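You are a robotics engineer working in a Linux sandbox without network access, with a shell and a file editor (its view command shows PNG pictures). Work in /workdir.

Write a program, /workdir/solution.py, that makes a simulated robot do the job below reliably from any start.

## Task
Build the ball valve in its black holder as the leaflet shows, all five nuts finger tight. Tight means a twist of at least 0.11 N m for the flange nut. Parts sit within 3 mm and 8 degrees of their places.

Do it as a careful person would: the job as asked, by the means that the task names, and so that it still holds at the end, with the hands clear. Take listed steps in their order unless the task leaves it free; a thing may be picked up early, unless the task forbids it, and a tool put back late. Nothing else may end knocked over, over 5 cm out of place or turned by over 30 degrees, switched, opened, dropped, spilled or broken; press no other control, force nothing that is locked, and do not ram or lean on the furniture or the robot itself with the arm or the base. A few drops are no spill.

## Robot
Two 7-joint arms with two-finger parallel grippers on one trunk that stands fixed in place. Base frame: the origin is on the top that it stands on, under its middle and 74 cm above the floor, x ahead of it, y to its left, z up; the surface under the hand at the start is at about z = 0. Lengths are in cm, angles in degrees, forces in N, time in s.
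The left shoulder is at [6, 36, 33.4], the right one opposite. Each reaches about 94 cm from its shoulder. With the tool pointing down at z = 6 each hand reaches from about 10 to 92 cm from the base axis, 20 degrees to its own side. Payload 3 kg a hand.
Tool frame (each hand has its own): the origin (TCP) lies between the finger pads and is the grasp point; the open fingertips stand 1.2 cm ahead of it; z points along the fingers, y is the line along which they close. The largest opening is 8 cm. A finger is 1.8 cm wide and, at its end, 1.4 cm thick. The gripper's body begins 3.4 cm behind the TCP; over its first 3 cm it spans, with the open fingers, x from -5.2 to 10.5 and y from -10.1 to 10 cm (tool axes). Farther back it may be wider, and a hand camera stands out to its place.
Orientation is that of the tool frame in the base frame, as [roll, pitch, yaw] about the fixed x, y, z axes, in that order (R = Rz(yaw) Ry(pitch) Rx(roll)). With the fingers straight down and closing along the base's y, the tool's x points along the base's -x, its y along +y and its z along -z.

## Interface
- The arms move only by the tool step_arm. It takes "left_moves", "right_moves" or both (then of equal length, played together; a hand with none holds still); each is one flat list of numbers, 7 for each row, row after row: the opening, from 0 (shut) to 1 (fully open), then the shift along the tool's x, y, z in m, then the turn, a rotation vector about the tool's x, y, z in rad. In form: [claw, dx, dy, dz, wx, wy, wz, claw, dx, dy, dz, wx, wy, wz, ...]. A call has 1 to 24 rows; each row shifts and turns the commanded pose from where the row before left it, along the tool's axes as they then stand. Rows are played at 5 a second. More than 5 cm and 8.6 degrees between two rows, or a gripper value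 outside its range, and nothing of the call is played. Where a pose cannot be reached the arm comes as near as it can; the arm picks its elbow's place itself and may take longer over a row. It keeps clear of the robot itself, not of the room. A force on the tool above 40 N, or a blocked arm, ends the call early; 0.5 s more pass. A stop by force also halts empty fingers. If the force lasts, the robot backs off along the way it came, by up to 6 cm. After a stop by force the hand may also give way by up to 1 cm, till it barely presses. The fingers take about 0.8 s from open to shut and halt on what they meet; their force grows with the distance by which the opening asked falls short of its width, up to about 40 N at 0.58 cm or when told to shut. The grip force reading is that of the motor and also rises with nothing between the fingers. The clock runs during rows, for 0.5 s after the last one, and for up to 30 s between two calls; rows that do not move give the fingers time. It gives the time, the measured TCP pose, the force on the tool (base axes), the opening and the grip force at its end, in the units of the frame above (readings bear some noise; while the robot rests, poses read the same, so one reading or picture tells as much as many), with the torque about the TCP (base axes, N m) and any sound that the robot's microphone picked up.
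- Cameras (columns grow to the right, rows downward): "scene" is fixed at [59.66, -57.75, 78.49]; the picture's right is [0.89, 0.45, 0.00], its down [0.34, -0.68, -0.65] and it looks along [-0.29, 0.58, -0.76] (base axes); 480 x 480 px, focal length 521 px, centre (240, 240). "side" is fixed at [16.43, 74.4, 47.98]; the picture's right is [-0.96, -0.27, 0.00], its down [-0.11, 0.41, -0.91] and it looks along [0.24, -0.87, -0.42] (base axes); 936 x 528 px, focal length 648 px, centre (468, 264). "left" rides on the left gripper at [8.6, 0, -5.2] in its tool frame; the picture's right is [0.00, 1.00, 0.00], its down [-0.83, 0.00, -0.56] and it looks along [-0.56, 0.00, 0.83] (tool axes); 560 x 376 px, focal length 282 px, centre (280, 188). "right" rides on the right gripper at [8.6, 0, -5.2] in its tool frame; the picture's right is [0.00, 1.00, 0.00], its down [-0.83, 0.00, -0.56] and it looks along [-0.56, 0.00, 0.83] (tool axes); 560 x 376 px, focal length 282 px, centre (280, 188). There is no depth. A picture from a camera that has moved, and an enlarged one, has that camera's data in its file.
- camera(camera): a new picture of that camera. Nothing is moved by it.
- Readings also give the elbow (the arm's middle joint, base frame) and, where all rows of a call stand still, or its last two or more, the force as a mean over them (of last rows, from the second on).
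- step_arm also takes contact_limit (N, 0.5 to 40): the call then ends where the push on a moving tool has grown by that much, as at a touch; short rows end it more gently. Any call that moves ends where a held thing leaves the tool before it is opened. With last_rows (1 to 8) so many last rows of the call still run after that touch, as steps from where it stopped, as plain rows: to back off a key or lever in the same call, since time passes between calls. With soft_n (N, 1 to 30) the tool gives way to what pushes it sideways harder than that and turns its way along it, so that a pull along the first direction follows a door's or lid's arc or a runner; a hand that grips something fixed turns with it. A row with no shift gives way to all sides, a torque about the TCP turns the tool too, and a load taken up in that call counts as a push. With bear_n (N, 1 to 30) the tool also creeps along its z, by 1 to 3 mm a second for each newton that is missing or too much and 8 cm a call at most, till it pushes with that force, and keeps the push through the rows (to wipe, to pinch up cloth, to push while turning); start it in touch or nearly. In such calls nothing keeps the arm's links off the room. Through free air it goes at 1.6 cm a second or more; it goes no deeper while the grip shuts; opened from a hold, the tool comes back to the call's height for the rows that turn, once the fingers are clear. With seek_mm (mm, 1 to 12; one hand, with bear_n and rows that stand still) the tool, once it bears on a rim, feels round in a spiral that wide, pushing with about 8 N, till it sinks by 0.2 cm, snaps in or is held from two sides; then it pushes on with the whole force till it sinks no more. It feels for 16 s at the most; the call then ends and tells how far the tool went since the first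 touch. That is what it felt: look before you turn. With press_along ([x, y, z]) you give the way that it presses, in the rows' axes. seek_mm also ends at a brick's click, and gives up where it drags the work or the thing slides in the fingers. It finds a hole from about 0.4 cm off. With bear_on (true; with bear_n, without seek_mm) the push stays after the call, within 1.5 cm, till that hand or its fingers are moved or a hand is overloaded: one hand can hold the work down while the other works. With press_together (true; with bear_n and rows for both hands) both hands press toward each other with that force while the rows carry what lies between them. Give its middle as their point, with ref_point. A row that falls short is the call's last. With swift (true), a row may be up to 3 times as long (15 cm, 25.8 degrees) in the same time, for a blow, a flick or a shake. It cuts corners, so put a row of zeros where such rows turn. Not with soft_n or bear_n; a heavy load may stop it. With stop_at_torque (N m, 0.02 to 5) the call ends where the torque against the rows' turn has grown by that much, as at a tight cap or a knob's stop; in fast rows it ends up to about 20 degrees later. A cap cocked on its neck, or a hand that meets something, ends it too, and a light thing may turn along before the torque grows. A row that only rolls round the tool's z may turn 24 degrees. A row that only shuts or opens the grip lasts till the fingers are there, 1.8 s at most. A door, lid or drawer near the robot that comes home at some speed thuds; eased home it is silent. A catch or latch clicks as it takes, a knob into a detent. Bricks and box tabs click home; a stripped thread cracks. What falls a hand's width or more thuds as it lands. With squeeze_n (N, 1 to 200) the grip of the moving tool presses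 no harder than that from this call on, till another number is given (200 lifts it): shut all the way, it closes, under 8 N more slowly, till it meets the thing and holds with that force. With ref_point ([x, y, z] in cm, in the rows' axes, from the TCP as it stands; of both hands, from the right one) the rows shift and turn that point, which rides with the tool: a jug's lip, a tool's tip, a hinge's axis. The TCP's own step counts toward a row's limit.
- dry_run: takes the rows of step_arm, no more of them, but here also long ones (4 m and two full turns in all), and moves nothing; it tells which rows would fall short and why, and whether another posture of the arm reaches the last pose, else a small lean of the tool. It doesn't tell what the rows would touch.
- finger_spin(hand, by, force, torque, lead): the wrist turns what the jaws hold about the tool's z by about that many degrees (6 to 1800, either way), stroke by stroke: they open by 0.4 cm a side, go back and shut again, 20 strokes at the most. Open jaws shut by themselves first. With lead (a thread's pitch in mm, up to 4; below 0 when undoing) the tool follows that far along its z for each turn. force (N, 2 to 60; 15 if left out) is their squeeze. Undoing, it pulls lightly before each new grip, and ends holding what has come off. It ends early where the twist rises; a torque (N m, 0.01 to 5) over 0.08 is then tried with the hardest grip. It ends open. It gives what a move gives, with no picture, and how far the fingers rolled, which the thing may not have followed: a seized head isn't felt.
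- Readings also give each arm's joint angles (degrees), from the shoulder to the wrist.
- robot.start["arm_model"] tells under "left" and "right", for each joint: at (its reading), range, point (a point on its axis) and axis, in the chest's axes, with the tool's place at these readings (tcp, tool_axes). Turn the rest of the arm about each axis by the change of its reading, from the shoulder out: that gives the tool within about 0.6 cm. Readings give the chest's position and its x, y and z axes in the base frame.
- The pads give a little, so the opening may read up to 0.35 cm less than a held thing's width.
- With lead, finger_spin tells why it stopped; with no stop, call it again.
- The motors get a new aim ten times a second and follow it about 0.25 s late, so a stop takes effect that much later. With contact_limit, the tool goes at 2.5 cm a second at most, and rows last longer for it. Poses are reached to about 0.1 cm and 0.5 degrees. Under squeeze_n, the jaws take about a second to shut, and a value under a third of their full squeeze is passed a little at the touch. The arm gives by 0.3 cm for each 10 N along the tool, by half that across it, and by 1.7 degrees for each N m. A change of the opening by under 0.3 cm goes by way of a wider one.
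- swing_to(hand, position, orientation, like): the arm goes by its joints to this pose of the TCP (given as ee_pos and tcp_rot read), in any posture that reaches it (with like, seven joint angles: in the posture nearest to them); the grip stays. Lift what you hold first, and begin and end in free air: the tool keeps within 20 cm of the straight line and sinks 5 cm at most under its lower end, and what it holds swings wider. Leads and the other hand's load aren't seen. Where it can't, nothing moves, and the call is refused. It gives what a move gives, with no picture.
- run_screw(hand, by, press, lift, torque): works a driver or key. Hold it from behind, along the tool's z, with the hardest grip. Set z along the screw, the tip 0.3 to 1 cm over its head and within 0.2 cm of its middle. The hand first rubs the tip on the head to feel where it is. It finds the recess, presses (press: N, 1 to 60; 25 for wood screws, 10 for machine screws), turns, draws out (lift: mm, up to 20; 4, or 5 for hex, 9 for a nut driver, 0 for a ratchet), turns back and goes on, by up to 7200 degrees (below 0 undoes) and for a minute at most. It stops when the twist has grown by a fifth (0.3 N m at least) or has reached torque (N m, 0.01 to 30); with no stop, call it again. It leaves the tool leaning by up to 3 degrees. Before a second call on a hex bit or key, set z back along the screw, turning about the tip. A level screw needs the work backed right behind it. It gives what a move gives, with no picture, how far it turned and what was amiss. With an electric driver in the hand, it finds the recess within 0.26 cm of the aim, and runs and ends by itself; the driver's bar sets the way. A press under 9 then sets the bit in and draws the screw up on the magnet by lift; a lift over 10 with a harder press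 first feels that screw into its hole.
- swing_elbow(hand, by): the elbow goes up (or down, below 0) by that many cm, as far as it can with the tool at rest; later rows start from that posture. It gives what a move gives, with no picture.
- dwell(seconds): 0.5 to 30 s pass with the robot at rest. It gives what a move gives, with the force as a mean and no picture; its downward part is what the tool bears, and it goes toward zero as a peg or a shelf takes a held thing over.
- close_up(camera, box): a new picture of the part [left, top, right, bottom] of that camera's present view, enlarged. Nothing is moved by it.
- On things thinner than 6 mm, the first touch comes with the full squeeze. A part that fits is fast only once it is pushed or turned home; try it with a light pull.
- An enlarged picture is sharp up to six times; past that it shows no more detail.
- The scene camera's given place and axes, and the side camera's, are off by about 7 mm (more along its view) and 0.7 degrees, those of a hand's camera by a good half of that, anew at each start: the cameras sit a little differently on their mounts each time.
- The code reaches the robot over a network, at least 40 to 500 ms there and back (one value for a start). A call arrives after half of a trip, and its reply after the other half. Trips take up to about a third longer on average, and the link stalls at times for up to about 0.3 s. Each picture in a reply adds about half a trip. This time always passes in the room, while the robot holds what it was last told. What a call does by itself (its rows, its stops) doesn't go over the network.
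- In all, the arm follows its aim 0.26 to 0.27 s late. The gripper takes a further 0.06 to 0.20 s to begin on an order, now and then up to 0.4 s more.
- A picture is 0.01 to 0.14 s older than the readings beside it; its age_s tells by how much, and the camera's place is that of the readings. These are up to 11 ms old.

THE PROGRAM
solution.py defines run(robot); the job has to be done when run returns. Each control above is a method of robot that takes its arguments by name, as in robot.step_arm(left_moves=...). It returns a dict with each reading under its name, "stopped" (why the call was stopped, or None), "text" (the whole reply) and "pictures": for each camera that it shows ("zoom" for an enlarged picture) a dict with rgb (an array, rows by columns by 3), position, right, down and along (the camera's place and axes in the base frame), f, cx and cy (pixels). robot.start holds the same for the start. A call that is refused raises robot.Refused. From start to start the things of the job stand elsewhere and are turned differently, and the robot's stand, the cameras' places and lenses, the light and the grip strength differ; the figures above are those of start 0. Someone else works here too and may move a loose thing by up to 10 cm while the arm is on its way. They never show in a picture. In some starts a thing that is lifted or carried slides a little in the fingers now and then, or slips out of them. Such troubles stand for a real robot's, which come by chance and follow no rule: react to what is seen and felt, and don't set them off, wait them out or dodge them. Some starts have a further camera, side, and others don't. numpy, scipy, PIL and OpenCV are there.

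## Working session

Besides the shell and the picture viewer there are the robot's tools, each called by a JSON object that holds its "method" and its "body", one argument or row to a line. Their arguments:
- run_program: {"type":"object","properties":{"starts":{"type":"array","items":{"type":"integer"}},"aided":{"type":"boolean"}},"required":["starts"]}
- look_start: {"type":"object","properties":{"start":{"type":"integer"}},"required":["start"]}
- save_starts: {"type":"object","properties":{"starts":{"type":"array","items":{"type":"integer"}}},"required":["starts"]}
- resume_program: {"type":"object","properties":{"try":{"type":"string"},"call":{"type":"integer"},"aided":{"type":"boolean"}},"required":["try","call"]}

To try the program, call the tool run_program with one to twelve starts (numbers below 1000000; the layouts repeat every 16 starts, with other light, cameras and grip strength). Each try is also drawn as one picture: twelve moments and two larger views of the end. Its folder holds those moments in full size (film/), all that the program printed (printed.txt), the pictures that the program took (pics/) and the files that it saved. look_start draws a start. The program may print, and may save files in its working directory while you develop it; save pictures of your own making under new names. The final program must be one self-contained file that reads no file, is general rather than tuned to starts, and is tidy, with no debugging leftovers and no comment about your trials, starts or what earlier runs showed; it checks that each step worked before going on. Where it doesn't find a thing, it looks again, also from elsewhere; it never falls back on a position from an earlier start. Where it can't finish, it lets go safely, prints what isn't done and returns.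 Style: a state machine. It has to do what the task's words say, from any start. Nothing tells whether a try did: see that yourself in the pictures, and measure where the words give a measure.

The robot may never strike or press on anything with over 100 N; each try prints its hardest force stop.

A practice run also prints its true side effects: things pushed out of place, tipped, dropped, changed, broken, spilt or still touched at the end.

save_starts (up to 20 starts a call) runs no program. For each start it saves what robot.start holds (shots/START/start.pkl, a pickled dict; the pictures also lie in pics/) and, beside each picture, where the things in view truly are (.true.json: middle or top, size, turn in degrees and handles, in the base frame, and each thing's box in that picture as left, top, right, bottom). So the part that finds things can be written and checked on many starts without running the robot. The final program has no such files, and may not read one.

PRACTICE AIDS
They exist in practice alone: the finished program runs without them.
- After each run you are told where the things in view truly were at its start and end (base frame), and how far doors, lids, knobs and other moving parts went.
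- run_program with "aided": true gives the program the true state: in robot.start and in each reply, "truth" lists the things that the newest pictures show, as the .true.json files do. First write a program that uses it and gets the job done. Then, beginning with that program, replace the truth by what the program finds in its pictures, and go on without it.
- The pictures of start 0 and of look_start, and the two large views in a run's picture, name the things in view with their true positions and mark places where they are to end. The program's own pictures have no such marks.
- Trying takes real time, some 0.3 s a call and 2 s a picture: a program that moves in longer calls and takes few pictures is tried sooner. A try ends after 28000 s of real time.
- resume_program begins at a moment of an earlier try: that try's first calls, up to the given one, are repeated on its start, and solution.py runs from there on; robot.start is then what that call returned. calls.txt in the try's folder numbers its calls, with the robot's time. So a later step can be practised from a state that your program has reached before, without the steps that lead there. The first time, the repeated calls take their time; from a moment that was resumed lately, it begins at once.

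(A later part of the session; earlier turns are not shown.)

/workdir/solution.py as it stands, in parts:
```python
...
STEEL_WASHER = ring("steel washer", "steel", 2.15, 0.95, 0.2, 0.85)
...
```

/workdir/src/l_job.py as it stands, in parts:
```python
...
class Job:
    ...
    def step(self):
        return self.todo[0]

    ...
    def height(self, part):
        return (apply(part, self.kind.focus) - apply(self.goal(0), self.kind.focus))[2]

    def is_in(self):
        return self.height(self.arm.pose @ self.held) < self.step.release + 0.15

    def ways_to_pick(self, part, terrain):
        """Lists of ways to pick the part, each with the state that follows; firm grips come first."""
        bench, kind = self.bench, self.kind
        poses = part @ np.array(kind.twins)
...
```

```bash
cd /workdir; cp -r src dev/src_ctx14; python3 - <<'E'
from dev.sub import sub
sub('src/l_job.py','''    def is_in(self):
        return self.height(self.arm.pose @ self.held) < self.step.release + 0.15
''','''    def is_in(self):
        limit = self.step.release + 0.15
        if self.kind is STEEL_WASHER:  # caught on the stem's tip, it tips in the fingers and so lets them sink some way
            limit = min(limit, max(self.placing.lift + 0.25, 0.7))
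        return self.height(self.arm.pose @ self.held) < limit
''')
E
sh dev/mk.sh dev/e4.py; cat src/*.py > solution.py; python3 dev/lint.py; wc solution.py; python3 -c "import ast;ast.parse(open('solution.py').read())"; grep -h "approach\|INSERT steel\| in h" runs/029_start74/log.txt | tail -12 | cut -c1-150; cat src/a_head.py | head -60; grep -n "open(\|pickle\|import " solution.py
```

```text
[7 0s] RECOVER seat cpu 1 real 0 rss 103
[7 0s]   PRINT left: 15 sim 0 cpu 1

unused globals []
unused methods ['weight']
unknown attrs []
long lines [] 2642
  2641  15866 132884 solution.py
[841 1700s]   approach 4 #0 right cost 0.2 lean 0 yaw 90 lift 0.00 w 0.81
[859 1736s]   approach 3 #0 left cost 2.3 lean 10 yaw -99 lift 0.33 w 1.93
[877 1766s]   in h 0.31 off [0.06 0.09] F [1.2, -0.4, -0.7] T [-0.02, -0.01, -0.01]
[890 1786s]   approach 6 #0 left cost 2.5 lean 0 yaw -150 lift 0.16 w 2.15
[903 1802s] INSERT steel washer cpu 142 real 1653 rss 285
[913 1816s] INSERT steel washer cpu 143 real 1670 rss 285
[917 1823s]   in h 0.82 off [-0.03 -0.03] F [-1.0, 0.3, 0.1] T [-0.01, -0.02, 0.04]
[932 1852s]   approach 6 #0 right cost 1.6 lean 20 yaw 91 lift 0.00 w 1.30
[948 1874s]   in h 0.91 off [0.11 0.  ] F [2.3, 2.2, -3.3] T [0.11, 0.01, 0.0]
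[948 1874s]   in h 0.91 off [0.11 0.  ] F [2.3, 2.2, -3.3] T [0.11, 0.01, 0.0]
[961 1893s]   approach 8 #0 right cost 1.6 lean 58 yaw 106 lift 0.00 w 3.00
[969 1905s]   approach 4 #0 left cost 1.7 lean 0 yaw -150 lift 0.67 w 1.30
"""Assemble the ball valve in its holder with two arms.

Lengths are in cm and angles in degrees.  Poses are 4 x 4 matrices in the base frame.
"""
import contextlib
import copy
import functools
import itertools
from dataclasses import dataclass, field, replace

import cv2
import numpy as np
from scipy import ndimage
from scipy.spatial.transform import Rotation

# ---------------------------------------------------------------- geometry

X, Y, Z = np.eye(3)


def unit(v):
    v = np.asarray(v, float)
    return v / np.sqrt((v * v).sum(-1, keepdims=True) + 1e-24)


def frame(origin=(0, 0, 0), rotation=None):
    pose = np.eye(4)
    pose[:3, 3] = origin
    if rotation is not None:
        pose[:3, :3] = rotation
    return pose


def shift(x=0.0, y=0.0, z=0.0):
    return frame((x, y, z))


def turn(axis, degrees):
    return frame(rotation=cv2.Rodrigues(unit(axis) * np.radians(degrees))[0])


def inverse(pose):
    return frame(-pose[:3, :3].T @ pose[:3, 3], pose[:3, :3].T)


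def apply(pose, points):
    return np.asarray(points, float) @ pose[:3, :3].T + pose[:3, 3]


def rotvec(rotation):
    return Rotation.from_matrix(rotation[:3, :3]).as_rotvec()


def angle_of(rotation):
    return np.degrees(np.arccos(np.clip((np.trace(rotation[:3, :3]) - 1) / 2, -1, 1)))


def angle_between(a, b):
    return np.degrees(np.arccos(np.clip(unit(a) @ unit(b), -1, 1)))

5:import contextlib
6:import copy
7:import functools
8:import itertools
9:from dataclasses import dataclass, field, replace
11:import cv2
12:import numpy as np
13:from scipy import ndimage
14:from scipy.spatial.transform import Rotation
```

```bash
cd /workdir; cat src/h_arm.py src/k_nuts.py
```

```text
# ---------------------------------------------------------------- the arms

CRUISE = 33.0  # the height from which a hand may swing freely over the leaflet
WIDE_OPEN = 8.0
DOWN = turn(Y, 180)
FOLDED, ERECT = (-45, 0, 100, 0, 125, 0), (0, 0, 55, 0, 125, 0)  # joints two to seven


def pointing(yaw, pitch=0.0):
    """Fingers down, the camera looking toward yaw; a positive pitch steepens its view."""
    return turn(Z, yaw) @ turn(Y, pitch) @ DOWN


def at_height(pose, z):
    return shift(z=z - pose[2, 3]) @ pose


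class Arm:
    """One arm with its gripper and camera.  Both arms share the readings."""

    def __init__(self, robot, name, readings):
        self.robot, self.name, self.readings = robot, name, readings
        chest = frame(readings["chest position"], np.transpose(readings["chest axes"]))
        self.chain = Chain(readings["arm_model"][name], chest)
        self.base = self.chain.points[0] * [1, 1, 0]
        self.mount = np.eye(4)
        self.camera_offset = np.zeros(3)
        self.aim = self.pose
        self.claw = WIDE_OPEN
        self.parked = None
        self.room = None
        self.steadying = False

    @property
    def pose(self):
        rotation = Rotation.from_euler("xyz", self.readings[f"{self.name}_tcp_rot"], degrees=True)
        return frame(self.readings[f"{self.name}_ee_pos"], rotation.as_matrix())

    @property
    def joints(self):
        return np.radians(self.readings[f"{self.name}_joint angles"])

    @property
    def opening(self):
        return self.readings[f"{self.name}_opening"]

    def bearing(self, point):
        return np.degrees(np.arctan2(*(point - self.base)[1::-1]))

    def postures(self, poses):
        """A roomy elbow-up posture for each pose, and its degrees to the nearest joint limit (-1: out of reach)."""
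        elbows = np.repeat([0.0, 40.0, -40.0], len(poses))
        goals = np.tile(poses, (3, 1, 1))
        joints, reached = self.chain.solve(goals, self.chain.seeds(goals, elbows), 30, 0.1)
        margins = np.where(reached, self.chain.margin(joints), -1).reshape(3, -1)
        best = np.argmax(np.minimum(margins, 8) - [[0], [0.5], [0.5]], axis=0)
        each = np.arange(len(poses))
        return joints.reshape(3, -1, 7)[best, each], margins[best, each]

    def rolls(self, degrees, sink):
        """Quick rows that roll the tool about its own axis and shift it along that."""
        count = int(np.ceil(abs(degrees) / 23.5))
        return [[self.claw / WIDE_OPEN, 0, 0, sink / 100 / count, 0, 0, np.radians(degrees) / count]] * count

    def rows(self, poses, step, turn_step=8.0):
        rows, last = [], self.aim
        for pose in poses:
            count = int(np.ceil(max(distance(last, pose) / step, angle_of(inverse(last) @ pose) / turn_step, 1e-3)))
            path = [between(last, pose, k / count) for k in range(count + 1)]
            for a, b in zip(path, path[1:]):
                change = inverse(a) @ b
                rows.append([self.claw / WIDE_OPEN, *(change[:3, 3] / 100), *rotvec(change)])
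            last = pose
        return rows

    def play(self, rows, **options):
        """Play rows and return why they were stopped, if they were."""
        stopped = None
        for first in range(0, len(rows), 24):
            batch = np.array(rows[first:first + 24], float)
            reply = self.robot.step_arm(**{f"{self.name}_moves": batch.ravel().tolist()}, **options)
            self.readings.update(reply)
            self.parked, stopped = None, reply["stopped"]
            for row in batch:
                self.aim = self.aim @ frame(100 * row[1:4], Rotation.from_rotvec(row[4:]).as_matrix())
            astray = distance(self.aim, self.pose) > 0.8 or angle_of(inverse(self.aim) @ self.pose) > 5
            if stopped or astray or "out of reach" in reply["text"]:
                self.aim = self.pose
                return stopped or "out of reach"
        return stopped

    def move(self, *poses, step=4.0, turn_step=8.0, **options):
        return self.play(self.rows(poses, step, turn_step), **options)

    def home_in(self, *poses, **options):
        """A move whose first stretch makes up for how far the tool now stands from its aim."""
        lag = self.aim @ inverse(self.pose)
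        return self.move(*[lag @ pose for pose in poses], **options)

    def sink_to(self, pose):
        """Come down to the pose in the plane of the pads, ever more gently, unless something is in the way."""
        up = unit(Z - pose[2, 1] * pose[:3, 1])
        return self.move(frame(1.6 * up) @ pose, step=1.5) \
            or self.move(frame(0.45 * up) @ pose, step=0.25, contact_limit=4) \
            or self.home_in(pose, step=0.15, contact_limit=4)

    def feel_in(self):
        """Bear down lightly and feel round till what is held sinks in."""
        self.play(self.pause(2), bear_n=6, seek_mm=3, press_along=(-self.aim[2, :3]).tolist())
        self.aim = self.pose

    def can_move(self, *poses):
        rows = np.array(self.rows(poses, 1e3, 1e3))
        return "fall short" not in self.robot.dry_run(**{f"{self.name}_moves": rows.ravel().tolist()})["text"]

    def pause(self, count=1):
        """Rows that stand still, so that the fingers can move."""
        return [[self.claw / WIDE_OPEN, 0, 0, 0, 0, 0, 0]] * count

    def set_opening(self, opening, squeeze=200):
        self.claw = min(opening, WIDE_OPEN)
        return self.play(self.pause(2), squeeze_n=squeeze)

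    def rise(self, height=CRUISE):
        if self.aim[2, 3] < height - 1 and self.move(at_height(self.aim, height)):
            self.move(at_height(self.aim, height))

    def swing(self, pose, joints):
        """Go by the joints, by way of more open air if the room is in the way, and say whether it got there."""
        ends = np.array([self.pose, pose])
        ends[:, :3, 3] += 15 * unit(self.base * [1, 0.5, 0] + [32, 0, 42] - ends[:, :3, 3])
        detours = self.chain.solve(ends, np.array([self.joints, joints]))[0]
        for route in ([], detours[1:], detours[:1], detours):
            stops = [self.joints, *route, joints]
            way = np.vstack([np.linspace(a, b, 16)[2:] for a, b in zip(stops, stops[1:])])
            if self.room.hand_gaps(self.chain.forward(way)[0], WIDE_OPEN)[:, 2].min() >= 0:
                return all(self.leap(self.chain.forward(via[None])[0][0], via) for via in route) and self.leap(pose, joints)
        return False

    def leap(self, pose, joints):
        angles = Rotation.from_matrix(pose[:3, :3]).as_euler("xyz", degrees=True)
        try:
            reply = self.robot.swing_to(hand=self.name, position=pose[:3, 3].tolist(), orientation=angles.tolist(),
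                                        like=np.degrees(joints).tolist())
        except self.robot.Refused:
            return False
        self.readings.update(reply)
        arrived = not reply["stopped"] and distance(pose, self.pose) < 0.6
        self.aim, self.parked = pose if arrived else self.pose, None
        return arrived

    def stand(self, posture, heading):
        joints = np.radians([np.clip(heading, -155, 155) * self.chain.axes[0, 2], *posture])
        return self.swing(self.chain.forward(joints[None])[0][0], joints)

    def travel(self, pose, joints):
        """Rise and swing to a high pose, if need be by way of the folded posture."""
        self.rise()
        if self.swing(pose, joints):
            return True
        if not all(self.stand(FOLDED, self.bearing(at[:3, 3])) for at in (self.aim, pose)):
            return False
        return self.swing(pose, joints)

    def get_above(self, tool, joints):
        """Travel to a high pose from which the tool can sink straight to this pose, and say whether it can."""
        for height in (CRUISE, CRUISE - 6, CRUISE - 12):
            high = at_height(tool, max(height, tool[2, 3] + 6))
            (posture,), (reached,) = self.chain.solve(high[None], joints[None])
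            if reached and self.chain.margin(posture) > 2:
                return self.travel(high, posture) and self.can_move(tool)
        return False

    def park(self, away_from):
        """Fold up; if the other arm is to work close by, turn away from there as well."""
        side = np.sign(self.base[1])
        near = np.linalg.norm((away_from - self.base)[:2]) < 38
        wanted = side * (np.clip(side * self.bearing(2 * self.base - away_from) % 360, 90, 150) if near else 15)
        if self.steadying or self.parked is not None and (not near or abs(wanted - self.parked) < 15):
            return
        if self.parked is None:
            self.rise()
            self.stand(FOLDED, self.bearing(self.aim[:3, 3]))
        if self.stand(FOLDED, wanted):
            if near:
                self.stand(ERECT, wanted)
            self.parked = wanted

    def picture(self, point=None, size=None):
        """A view from the hand's camera, enlarged round the point so that it is size cm high."""
        if point is None:
            reply = self.robot.camera(camera=self.name)
        else:
            lens = self.readings["lenses"][self.name]
            local = apply(inverse(self.pose @ CAMERA @ self.mount), point)
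            whole = np.array(lens["rgb"].shape[1::-1])
            box = whole * np.clip(size * lens["f"] / local[2] / whole[1], 1 / 6, 1)
            corner = np.clip(local[:2] / local[2] * lens["f"] + whole / 2 - box / 2, 0, whole - box)
            reply = self.robot.close_up(camera=self.name, box=np.r_[corner, corner + box].round().astype(int).tolist())
        picture, = reply["pictures"].values()
        view = View({**picture, "position": picture["position"] - self.camera_offset}, self.mount)
        view.blockers.append((Shape(finger_blocks(self.opening), 5.0), self.pose))
        return view


# ---------------------------------------------------------------- turning nuts

THREAD_PITCH = 0.125
SNUG = 0.1  # the twist, in N m, that ends the quick strokes
TIGHT = 0.17  # the twist that a nut is left with
TIGHT_ENOUGH = 0.12  # what has to do where the fingers keep slipping on the hexagon
PLAY = 7.0  # degrees that the hand rolls on a nut that does not turn till it bears the twist


class Spanner:
    """A hand that stands round a nut and turns it.  Rolls count clockwise as seen from above."""

    def __init__(self, bench, reach, nut):
        self.bench, self.arm, self.reach, self.nut = bench, reach.arm, reach, nut
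        self.needed = TIGHT
        self.given = 0.0  # degrees that the nut has turned under the hardest grip

    @property
    def height(self):
        """Of the nut above its place."""
        return max(self.nut[2, 3] - self.reach.part[2, 3], 0.0)

    def tool(self, roll):
        axis = self.reach.part[:3, 3]
        return shift(z=self.height) @ frame(axis) @ turn(Z, -roll) @ frame(-axis) @ self.reach.tool

    def fasten(self):
        """Run the nut down, tighten it till it has borne the twist twice running, and draw back."""
        self.arm.sink_to(self.tool(-STROKE / 2))
        tries, borne = 3 * (self.height < 0.3), 0  # slow strokes to come, and those that met the twist
        for _ in range(45):
            self.measure()
            if not tries:
                tries = 3 if self.spin(STROKE, 1.1, stop_at_torque=SNUG) else int(self.height < 0.3)
            elif not self.tighten():
                tries, borne = tries - 1, 0
            elif self.height > 0.45:  # jammed on the way down
                self.spin(-STROKE, 0)
                tries = 0
            elif (borne := borne + 1) == 2:
                self.measure()
                self.arm.move(shift(z=HOVER) @ self.arm.aim)
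                return
        raise Trouble("it does not get tight")

    def spin(self, stroke, claw, **options):
        """One turn in quick strokes; says whether they were stopped."""
        arm, rows = self.arm, []
        if angle_of(inverse(arm.pose) @ self.tool(-stroke / 2)) > 3 or distance(arm.pose, self.tool(0)) > 0.04:
            arm.home_in(self.tool(-stroke / 2))
        for opening, degrees, sink in ((claw, stroke, THREAD_PITCH * stroke / 360), (self.reach.opening, -stroke, 0)) * 6:
            arm.claw = opening
            rows += arm.pause() + arm.rolls(degrees, sink)
        stopped = arm.play(rows, **options)
        if stopped:
            arm.set_opening(self.reach.opening)
        return bool(stopped)

    def tighten(self):
        """One slow stroke with the hardest grip, set square on the flats.  Says whether the nut bore the twist."""
        arm = self.arm
        square = yaw_of(self.tool(0) @ inverse(self.reach.grip.tool)) - yaw_of(self.nut)
        arm.home_in(self.tool(wrap(square + 4, 60) - 6))
        start, arm.claw = arm.pose, 0
        stopped = arm.play(arm.pause(2) + arm.rolls(2.5, 0) * 8, stop_at_torque=self.needed) or ""
        rolled, opening = angle_of(inverse(start) @ arm.pose), arm.opening
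        arm.set_opening(self.reach.opening)
        if "torque" not in stopped and opening > self.reach.grip.width + 0.04:  # the corners have forced the fingers apart
            self.needed = max(self.needed - 0.015, TIGHT_ENOUGH)
        else:
            self.given += max(rolled - PLAY, 0)
        return "torque" in stopped and opening > 1

    def measure(self):
        """Follow the nut's height and the turn of its hexagon; the stem may hide it at some rolls."""
        poses = [shift(z=self.height) @ self.reach.part @ turn(Z, yaw) for yaw in range(0, 60, 10)]
        for roll in (None, -STROKE / 2, STROKE / 2, 0):
            if roll is not None:
                self.arm.home_in(self.tool(roll))
            view = self.bench.close_view(self.arm, self.nut[:3, 3], 4.2).without(NUT.shape)
            offsets = grid(0 if roll is None else 0.16, 0.08, np.arange(-0.25, 0.16, 0.04))
            found = search(NUT.shape, poses, [view], offsets, 0.05)[:2]
            nut, worth = best_fit(NUT, [pose for _, pose in found], [view], (0.03, 0.03, 0.1, 0.5, 0.5, 8))
            if worth > 0.8:
                self.nut = nut
                return
        raise Trouble("it is no longer to be seen")
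```

```bash
cd /workdir; cp solution.py dev/final_v1.py
```

```text
(no output)
```

{"method": "run_program", "body": {
  "starts": [209,211,212,214,201,202,203,205]
}}

```text
start 209: the program ran to its end; ended at 3855 s after 1408 calls; force stops 0; side effects: none; picture: runs/034_start209/film.png
truly, at the start (base frame, cm): valve seat middle [29.5, 27.5, 2.7], turned -90.0 degrees; valve seat middle [29.5, 34.0, 2.7], turned -90.0 degrees; valve ball middle [31.7, 46.7, 6.6], turned -8.0 degrees; thrust washer middle [37.0, 27.5, 1.8], turned -90.0 degrees; bonnet gasket middle [40.5, 37.6, 1.8], turned -92.0 degrees; valve bonnet middle [24.0, -24.9, 2.3], turned -178.0 degrees; packing ring middle [39.9, -1.0, 1.0], turned -6.0 degrees; gland bush middle [42.7, -5.4, 1.4], turned -178.0 degrees; valve lever middle [43.7, -17.3, 2.1], turned -96.0 degrees; steel washer middle [44.8, 29.5, 0.9], turned -88.0 degrees; flange nut middle [20.7, 17.2, 0.6], turned -172.0 degrees; flange nut middle [50.5, -25.4, 0.6], turned 171.0 degrees; flange nut middle [34.5, -15.8, 1.4], turned 73.0 degrees; flange nut middle [17.0, -29.0, 0.6], turned -19.0 degrees; flange nut middle [49.0, -3.1, 0.8], turned 177.0 degrees; leaflet middle [59.6, 20.9, 13.3], turned -89.0 degrees
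truly, at the end (base frame, cm): valve seat middle [36.0, 12.9, 4.0], turned -90.0 degrees; valve seat middle [36.0, 9.1, 4.0], turned -90.0 degrees; valve ball middle [31.7, 46.7, 6.6], turned -8.0 degrees; thrust washer middle [37.0, 27.5, 1.8], turned -90.0 degrees; bonnet gasket middle [40.5, 37.6, 1.8], turned -92.0 degrees; valve bonnet middle [24.0, -24.9, 2.3], turned -178.0 degrees; packing ring middle [39.9, -1.0, 1.0], turned -6.0 degrees; gland bush middle [42.7, -5.4, 1.4], turned -178.0 degrees; valve lever middle [43.7, -17.3, 2.1], turned -96.0 degrees; steel washer middle [44.8, 29.5, 0.9], turned -88.0 degrees; flange nut middle [20.7, 17.2, 0.6], turned -172.0 degrees; flange nut middle [50.5, -25.4, 0.6], turned 171.0 degrees; flange nut middle [34.5, -15.8, 1.4], turned 73.0 degrees; flange nut middle [17.0, -29.0, 0.6], turned -19.0 degrees; flange nut middle [49.0, -3.1, 0.8], turned 177.0 degrees
seat: it slipped out
seat: no seat is to be seen
seat: it cannot be reached
seat: it cannot be reached
seat: it cannot be reached
seat: it cannot be reached
seat: it cannot be reached
seat: it cannot be reached
seat: it cannot be reached
seat: it cannot be reached
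Not done: seat, ball, thrust washer, gasket, bonnet, nut, nut, nut, nut, packing ring, gland bush, lever, steel washer, nut

start 211: the program ran to its end; ended at 2379 s after 1050 calls; force stops 0; side effects: none; picture: runs/034_start211/film.png
truly, at the start (base frame, cm): valve seat middle [24.5, 22.5, 2.7], turned -90.0 degrees; valve seat middle [24.5, 29.0, 2.7], turned -90.0 degrees; valve ball middle [17.5, 13.0, 5.8], turned -48.0 degrees; thrust washer middle [32.0, 22.5, 1.8], turned -90.0 degrees; bonnet gasket middle [33.5, 33.8, 1.7], turned -90.0 degrees; valve bonnet middle [20.6, -34.1, 2.2], turned -71.0 degrees; packing ring middle [30.3, -21.5, 1.2], turned -95.0 degrees; gland bush middle [35.2, -8.9, 1.4], turned 21.0 degrees; valve lever middle [36.0, -18.9, 1.7], turned -79.0 degrees; steel washer middle [38.8, 24.2, 0.9], turned -92.0 degrees; flange nut middle [8.0, 8.5, 0.6], turned -54.0 degrees; flange nut middle [45.7, -36.6, 0.6], turned -68.0 degrees; flange nut middle [17.7, -24.9, 0.8], turned -96.0 degrees; flange nut middle [50.3, -20.3, 0.6], turned -21.0 degrees; flange nut middle [29.0, -40.6, 0.6], turned -18.0 degrees; leaflet middle [58.1, 4.7, 13.3], turned -89.0 degrees
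truly, at the end (base frame, cm): valve seat middle [31.0, 7.9, 4.0], turned -90.0 degrees; valve seat middle [31.0, 4.1, 4.0], turned -90.0 degrees; valve ball middle [31.0, 5.9, 7.4], turned -92.0 degrees; thrust washer middle [31.0, 5.9, 6.1], turned -83.0 degrees; bonnet gasket middle [31.0, 5.9, 6.4], turned 90.0 degrees; valve bonnet middle [31.0, 5.9, 8.1], turned -90.0 degrees; packing ring middle [31.0, 5.9, 8.8], turned -111.0 degrees; gland bush middle [31.0, 5.9, 9.9], turned 57.0 degrees; valve lever middle [31.2, 0.9, 11.0], turned -88.0 degrees; steel washer middle [30.9, 5.9, 11.7], turned -75.0 degrees; flange nut middle [32.9, 2.5, 8.0], turned -132.0 degrees; flange nut middle [32.9, 9.5, 8.0], turned -12.0 degrees; flange nut middle [31.0, 5.8, 12.4], turned -38.0 degrees; flange nut middle [29.1, 9.5, 8.0], turned 47.0 degrees; flange nut middle [29.1, 2.5, 8.0], turned -15.0 degrees
nut: the fingers met something
nut: the fingers met something
nut: the fingers met something
nut: it has moved
The valve is built.

start 212: the program ran to its end; ended at 2619 s after 1160 calls; force stops 0; side effects: none; picture: runs/034_start212/film.png
truly, at the start (base frame, cm): valve seat middle [29.5, 22.5, 2.7], turned -90.0 degrees; valve seat middle [29.5, 29.0, 2.7], turned -90.0 degrees; valve ball middle [41.1, 41.5, 6.6], turned 108.0 degrees; thrust washer middle [37.0, 22.5, 1.8], turned -90.0 degrees; bonnet gasket middle [40.1, 33.0, 1.8], turned -95.0 degrees; valve bonnet middle [42.9, -30.8, 2.4], turned 116.0 degrees; packing ring middle [48.9, 4.8, 0.4], turned 179.0 degrees; gland bush middle [22.0, -36.7, 0.6], turned 74.0 degrees; valve lever middle [40.3, -17.0, 1.3], turned -87.0 degrees; steel washer middle [43.5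, 22.5, 1.7], turned -90.0 degrees; flange nut middle [23.4, 2.6, 0.6], turned 48.0 degrees; flange nut middle [21.6, -5.5, 0.6], turned 35.0 degrees; flange nut middle [28.8, -20.5, 1.4], turned 44.0 degrees; flange nut middle [46.0, -9.3, 1.4], turned -167.0 degrees; flange nut middle [11.7, -17.9, 0.6], turned -72.0 degrees; leaflet middle [63.5, 12.3, 13.3], turned -87.0 degrees
truly, at the end (base frame, cm): valve seat middle [36.0, 7.9, 4.0], turned -89.0 degrees; valve seat middle [36.1, 4.1, 4.0], turned -90.0 degrees; valve ball middle [36.1, 6.0, 7.4], turned 88.0 degrees; thrust washer middle [36.1, 6.0, 6.0], turned -99.0 degrees; bonnet gasket middle [36.1, 6.0, 6.4], turned -90.0 degrees; valve bonnet middle [36.1, 6.0, 8.1], turned 90.0 degrees; packing ring middle [36.1, 6.0, 8.8], turned -37.0 degrees; gland bush middle [36.1, 6.0, 9.9], turned 30.0 degrees; valve lever middle [36.3, 1.0, 11.1], turned -88.0 degrees; steel washer middle [36.1, 6.0, 11.7], turned -136.0 degrees; flange nut middle [34.1, 2.5, 8.0], turned 45.0 degrees; flange nut middle [37.9, 2.5, 8.0], turned 46.0 degrees; flange nut middle [36.1, 5.9, 12.4], turned 27.0 degrees; flange nut middle [37.9, 9.5, 8.0], turned -9.0 degrees; flange nut middle [34.1, 9.5, 8.0], turned -13.0 degrees
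bonnet: it slipped out
nut: it slipped out
nut: it has moved
packing ring: it slipped out
The valve is built.

start 214: the program ran to its end; ended at 1832 s after 795 calls; force stops 0; side effects: none; picture: runs/034_start214/film.png
truly, at the start (base frame, cm): valve seat middle [24.5, 22.5, 2.7], turned -90.0 degrees; valve seat middle [24.5, 29.0, 2.7], turned -90.0 degrees; valve ball middle [35.9, 42.3, 6.6], turned -125.0 degrees; thrust washer middle [32.0, 22.5, 1.8], turned -90.0 degrees; bonnet gasket middle [34.9, 30.7, 1.5], turned -89.0 degrees; valve bonnet middle [12.9, 5.5, 1.6], turned -169.0 degrees; packing ring middle [37.8, -31.9, 1.2], turned 52.0 degrees; gland bush middle [37.6, -3.6, 0.6], turned -41.0 degrees; valve lever middle [36.7, -21.4, 1.7], turned -82.0 degrees; steel washer middle [36.7, 22.2, 0.9], turned -95.0 degrees; flange nut middle [33.2, 17.3, 0.8], turned -10.0 degrees; flange nut middle [12.5, -5.9, 0.6], turned -158.0 degrees; flange nut middle [27.9, -33.2, 1.0], turned -112.0 degrees; flange nut middle [18.8, -6.4, 1.0], turned 62.0 degrees; flange nut middle [23.3, -15.2, 1.4], turned 132.0 degrees; leaflet middle [58.6, 0.0, 13.3], turned -92.0 degrees
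truly, at the end (base frame, cm): valve seat middle [31.0, 7.9, 4.0], turned -90.0 degrees; valve seat middle [31.0, 4.1, 4.0], turned -90.0 degrees; valve ball middle [31.0, 6.0, 7.4], turned 88.0 degrees; thrust washer middle [31.1, 6.0, 6.0], turned -62.0 degrees; bonnet gasket middle [1.3, 13.3, 0.1], turned -80.0 degrees; valve bonnet middle [12.9, 5.5, 1.6], turned -169.0 degrees; packing ring middle [37.8, -31.9, 1.2], turned 52.0 degrees; gland bush middle [37.6, -3.6, 0.6], turned -41.0 degrees; valve lever middle [36.7, -21.4, 1.7], turned -82.0 degrees; steel washer middle [36.7, 22.2, 0.9], turned -95.0 degrees; flange nut middle [33.2, 17.3, 0.8], turned -10.0 degrees; flange nut middle [12.5, -5.9, 0.6], turned -158.0 degrees; flange nut middle [27.9, -33.2, 1.0], turned -112.0 degrees; flange nut middle [18.8, -6.4, 1.0], turned 62.0 degrees; flange nut middle [23.3, -15.2, 1.4], turned 132.0 degrees
gasket: it cannot be reached
gasket: it had to be pushed clear
gasket: it cannot be reached
gasket: it had to be pushed clear
gasket: it cannot be reached
gasket: it had to be pushed clear
gasket: it cannot be reached
gasket: it had to be pushed clear
gasket: it cannot be reached
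gasket: it had to be pushed clear
gasket: it cannot be reached
gasket: it had to be pushed clear
Not done: gasket, bonnet, nut, nut, nut, nut, packing ring, gland bush, lever, steel washer, nut

start 201: the program ran to its end; ended at 1917 s after 975 calls; force stops 1, the hardest at 40 N; side effects: none; picture: runs/034_start201/film.png
truly, at the start (base frame, cm): valve seat middle [29.5, 22.5, 2.7], turned -90.0 degrees; valve seat middle [29.5, 29.0, 2.7], turned -90.0 degrees; valve ball middle [38.9, 41.8, 6.6], turned -168.0 degrees; thrust washer middle [37.0, 22.5, 1.8], turned -90.0 degrees; bonnet gasket middle [37.3, 32.2, 1.6], turned -85.0 degrees; valve bonnet middle [25.1, -4.9, 2.1], turned -94.0 degrees; packing ring middle [43.0, -40.9, 0.4], turned -114.0 degrees; gland bush middle [52.9, -18.7, 0.6], turned -26.0 degrees; valve lever middle [43.2, -22.1, 2.1], turned -93.0 degrees; steel washer middle [41.6, 22.8, 0.9], turned -92.0 degrees; flange nut middle [45.4, 6.1, 0.6], turned 90.0 degrees; flange nut middle [27.0, -40.2, 0.6], turned 67.0 degrees; flange nut middle [19.5, -17.0, 0.6], turned 15.0 degrees; flange nut middle [47.8, -2.5, 0.6], turned 116.0 degrees; flange nut middle [45.2, 2.3, 0.6], turned 155.0 degrees; leaflet middle [62.5, 6.8, 13.3], turned -88.0 degrees
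truly, at the end (base frame, cm): valve seat middle [36.0, 7.9, 4.0], turned -90.0 degrees; valve seat middle [36.1, 4.0, 4.0], turned -90.0 degrees; valve ball middle [36.1, 5.9, 7.4], turned 87.0 degrees; thrust washer middle [36.1, 5.9, 6.1], turned -127.0 degrees; bonnet gasket middle [36.0, 5.9, 6.4], turned 90.0 degrees; valve bonnet middle [36.1, 5.9, 8.1], turned -90.0 degrees; packing ring middle [36.1, 5.9, 8.8], turned -12.0 degrees; gland bush middle [36.1, 5.9, 9.9], turned 32.0 degrees; valve lever middle [36.3, 0.9, 11.0], turned -88.0 degrees; steel washer middle [36.1, 5.8, 11.7], turned -97.0 degrees; flange nut middle [34.1, 9.5, 8.0], turned 44.0 degrees; flange nut middle [37.9, 9.5, 8.0], turned -70.0 degrees; flange nut middle [36.1, 5.8, 12.4], turned 22.0 degrees; flange nut middle [34.1, 2.5, 8.0], turned 109.0 degrees; flange nut middle [37.9, 2.5, 8.0], turned 169.0 degrees
The valve is built.

start 202: the program ran to its end; ended at 1987 s after 1004 calls; force stops 2, the hardest at 40 N; side effects: none; picture: runs/034_start202/film.png
truly, at the start (base frame, cm): valve seat middle [24.5, 12.5, 2.7], turned -90.0 degrees; valve seat middle [24.5, 19.0, 2.7], turned -90.0 degrees; valve ball middle [5.0, 20.6, 5.8], turned 126.0 degrees; thrust washer middle [32.0, 12.5, 1.8], turned -90.0 degrees; bonnet gasket middle [34.7, 26.3, 1.5], turned -112.0 degrees; valve bonnet middle [12.4, -2.5, 1.6], turned 159.0 degrees; packing ring middle [14.9, -12.1, 0.4], turned 9.0 degrees; gland bush middle [44.0, -37.7, 0.6], turned -93.0 degrees; valve lever middle [30.2, -32.9, 1.3], turned -99.0 degrees; steel washer middle [38.9, 16.0, 0.9], turned -85.0 degrees; flange nut middle [42.8, 2.4, 0.6], turned -39.0 degrees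; flange nut middle [14.9, -17.1, 0.6], turned 113.0 degrees; flange nut middle [28.9, -47.1, 0.6], turned 35.0 degrees; flange nut middle [49.7, -33.1, 0.6], turned -63.0 degrees; flange nut middle [19.1, -10.9, 0.6], turned -132.0 degrees; leaflet middle [59.6, -9.0, 13.3], turned -90.0 degrees
truly, at the end (base frame, cm): valve seat middle [31.0, -2.1, 4.0], turned -90.0 degrees; valve seat middle [31.0, -6.0, 4.0], turned -90.0 degrees; valve ball middle [31.1, -4.1, 7.4], turned 86.0 degrees; thrust washer middle [31.1, -4.1, 6.1], turned -96.0 degrees; bonnet gasket middle [31.0, -4.0, 6.4], turned -90.0 degrees; valve bonnet middle [31.1, -4.0, 8.1], turned 90.0 degrees; packing ring middle [31.1, -4.1, 8.8], turned 33.0 degrees; gland bush middle [31.1, -4.1, 9.9], turned -5.0 degrees; valve lever middle [31.1, -9.1, 11.0], turned -90.0 degrees; steel washer middle [31.1, -4.1, 11.7], turned -105.0 degrees; flange nut middle [32.9, -0.5, 8.0], turned -11.0 degrees; flange nut middle [32.9, -7.5, 8.0], turned 106.0 degrees; flange nut middle [31.1, -4.1, 12.4], turned 21.0 degrees; flange nut middle [29.1, -7.5, 8.0], turned 46.0 degrees; flange nut middle [29.1, -0.5, 8.0], turned 108.0 degrees
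nut: it cannot be reached
The valve is built.

start 203: the program ran to its end; ended at 1826 s after 928 calls; force stops 0; side effects: none; picture: runs/034_start203/film.png
truly, at the start (base frame, cm): valve seat middle [29.5, 22.5, 2.7], turned -90.0 degrees; valve seat middle [29.5, 29.0, 2.7], turned -90.0 degrees; valve ball middle [56.6, 31.8, 1.2], turned 83.0 degrees; thrust washer middle [37.0, 22.5, 1.8], turned -90.0 degrees; bonnet gasket middle [37.8, 35.7, 1.5], turned -94.0 degrees; valve bonnet middle [25.4, -11.7, 2.4], turned -35.0 degrees; packing ring middle [24.4, -3.1, 0.4], turned -80.0 degrees; gland bush middle [41.8, -8.3, 1.4], turned 149.0 degrees; valve lever middle [43.4, -23.0, 2.1], turned -94.0 degrees; steel washer middle [41.7, 26.7, 0.9], turned -95.0 degrees; flange nut middle [51.2, -28.5, 0.6], turned 58.0 degrees; flange nut middle [34.7, -19.5, 1.4], turned -98.0 degrees; flange nut middle [24.7, 12.0, 0.6], turned 175.0 degrees; flange nut middle [35.8, -28.2, 1.4], turned -22.0 degrees; flange nut middle [19.4, -26.6, 0.6], turned 115.0 degrees; leaflet middle [60.6, -3.2, 13.3], turned -93.0 degrees
truly, at the end (base frame, cm): valve seat middle [35.9, 7.9, 4.0], turned -90.0 degrees; valve seat middle [36.0, 4.0, 4.0], turned -90.0 degrees; valve ball middle [36.0, 5.9, 7.4], turned 89.0 degrees; thrust washer middle [35.9, 5.9, 6.1], turned -78.0 degrees; bonnet gasket middle [36.0, 6.1, 6.4], turned -90.0 degrees; valve bonnet middle [36.0, 5.9, 8.1], turned -90.0 degrees; packing ring middle [36.0, 5.9, 8.8], turned -121.0 degrees; gland bush middle [36.0, 5.9, 9.9], turned 168.0 degrees; valve lever middle [36.2, 0.9, 11.0], turned -88.0 degrees; steel washer middle [36.0, 5.9, 11.7], turned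 -146.0 degrees; flange nut middle [37.9, 9.5, 8.0], turned 110.0 degrees; flange nut middle [37.9, 2.5, 8.0], turned -12.0 degrees; flange nut middle [34.1, 2.5, 8.0], turned -134.0 degrees; flange nut middle [36.0, 5.8, 12.4], turned 28.0 degrees; flange nut middle [34.1, 9.5, 8.0], turned 47.0 degrees
The valve is built.

start 205: the program ran to its end; ended at 1979 s after 965 calls; force stops 1, the hardest at 40 N; side effects: none; picture: runs/034_start205/film.png
truly, at the start (base frame, cm): valve seat middle [29.5, -2.5, 2.7], turned -90.0 degrees; valve seat middle [29.5, 4.0, 2.7], turned -90.0 degrees; valve ball middle [18.5, -9.8, 5.8], turned -124.0 degrees; thrust washer middle [37.0, -2.5, 1.8], turned -90.0 degrees; bonnet gasket middle [38.6, 10.1, 1.6], turned -64.0 degrees; valve bonnet middle [32.0, -39.3, 2.4], turned -70.0 degrees; packing ring middle [15.1, -56.3, 0.4], turned -28.0 degrees; gland bush middle [22.7, -27.0, 0.6], turned -44.0 degrees; valve lever middle [40.2, -47.0, 1.3], turned -92.0 degrees; steel washer middle [41.0, -1.1, 0.9], turned -87.0 degrees; flange nut middle [29.5, -58.1, 1.0], turned -19.0 degrees; flange nut middle [16.5, -18.0, 0.6], turned 93.0 degrees; flange nut middle [41.0, -67.1, 0.6], turned -100.0 degrees; flange nut middle [48.3, -11.6, 0.6], turned 139.0 degrees; flange nut middle [26.4, -12.4, 0.6], turned -155.0 degrees; leaflet middle [63.8, -24.8, 13.3], turned -91.0 degrees
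truly, at the end (base frame, cm): valve seat middle [36.0, -17.1, 4.0], turned -90.0 degrees; valve seat middle [36.0, -20.9, 4.0], turned -90.0 degrees; valve ball middle [36.0, -19.1, 7.4], turned -93.0 degrees; thrust washer middle [36.0, -19.1, 6.1], turned -78.0 degrees; bonnet gasket middle [36.0, -19.0, 6.4], turned -89.0 degrees; valve bonnet middle [36.0, -19.0, 8.1], turned -90.0 degrees; packing ring middle [36.0, -19.1, 8.8], turned -1.0 degrees; gland bush middle [36.0, -19.1, 9.9], turned -31.0 degrees; valve lever middle [36.2, -24.1, 11.0], turned -88.0 degrees; steel washer middle [36.0, -19.1, 11.7], turned -74.0 degrees; flange nut middle [36.0, -19.1, 12.4], turned -156.0 degrees; flange nut middle [34.1, -22.5, 8.0], turned 108.0 degrees; flange nut middle [37.9, -22.5, 8.0], turned -73.0 degrees; flange nut middle [37.9, -15.5, 8.0], turned -134.0 degrees; flange nut middle [34.1, -15.5, 8.0], turned 168.0 degrees
bonnet: it has moved
lever: it cannot be reached
lever: it had to be pushed clear
The valve is built.
```

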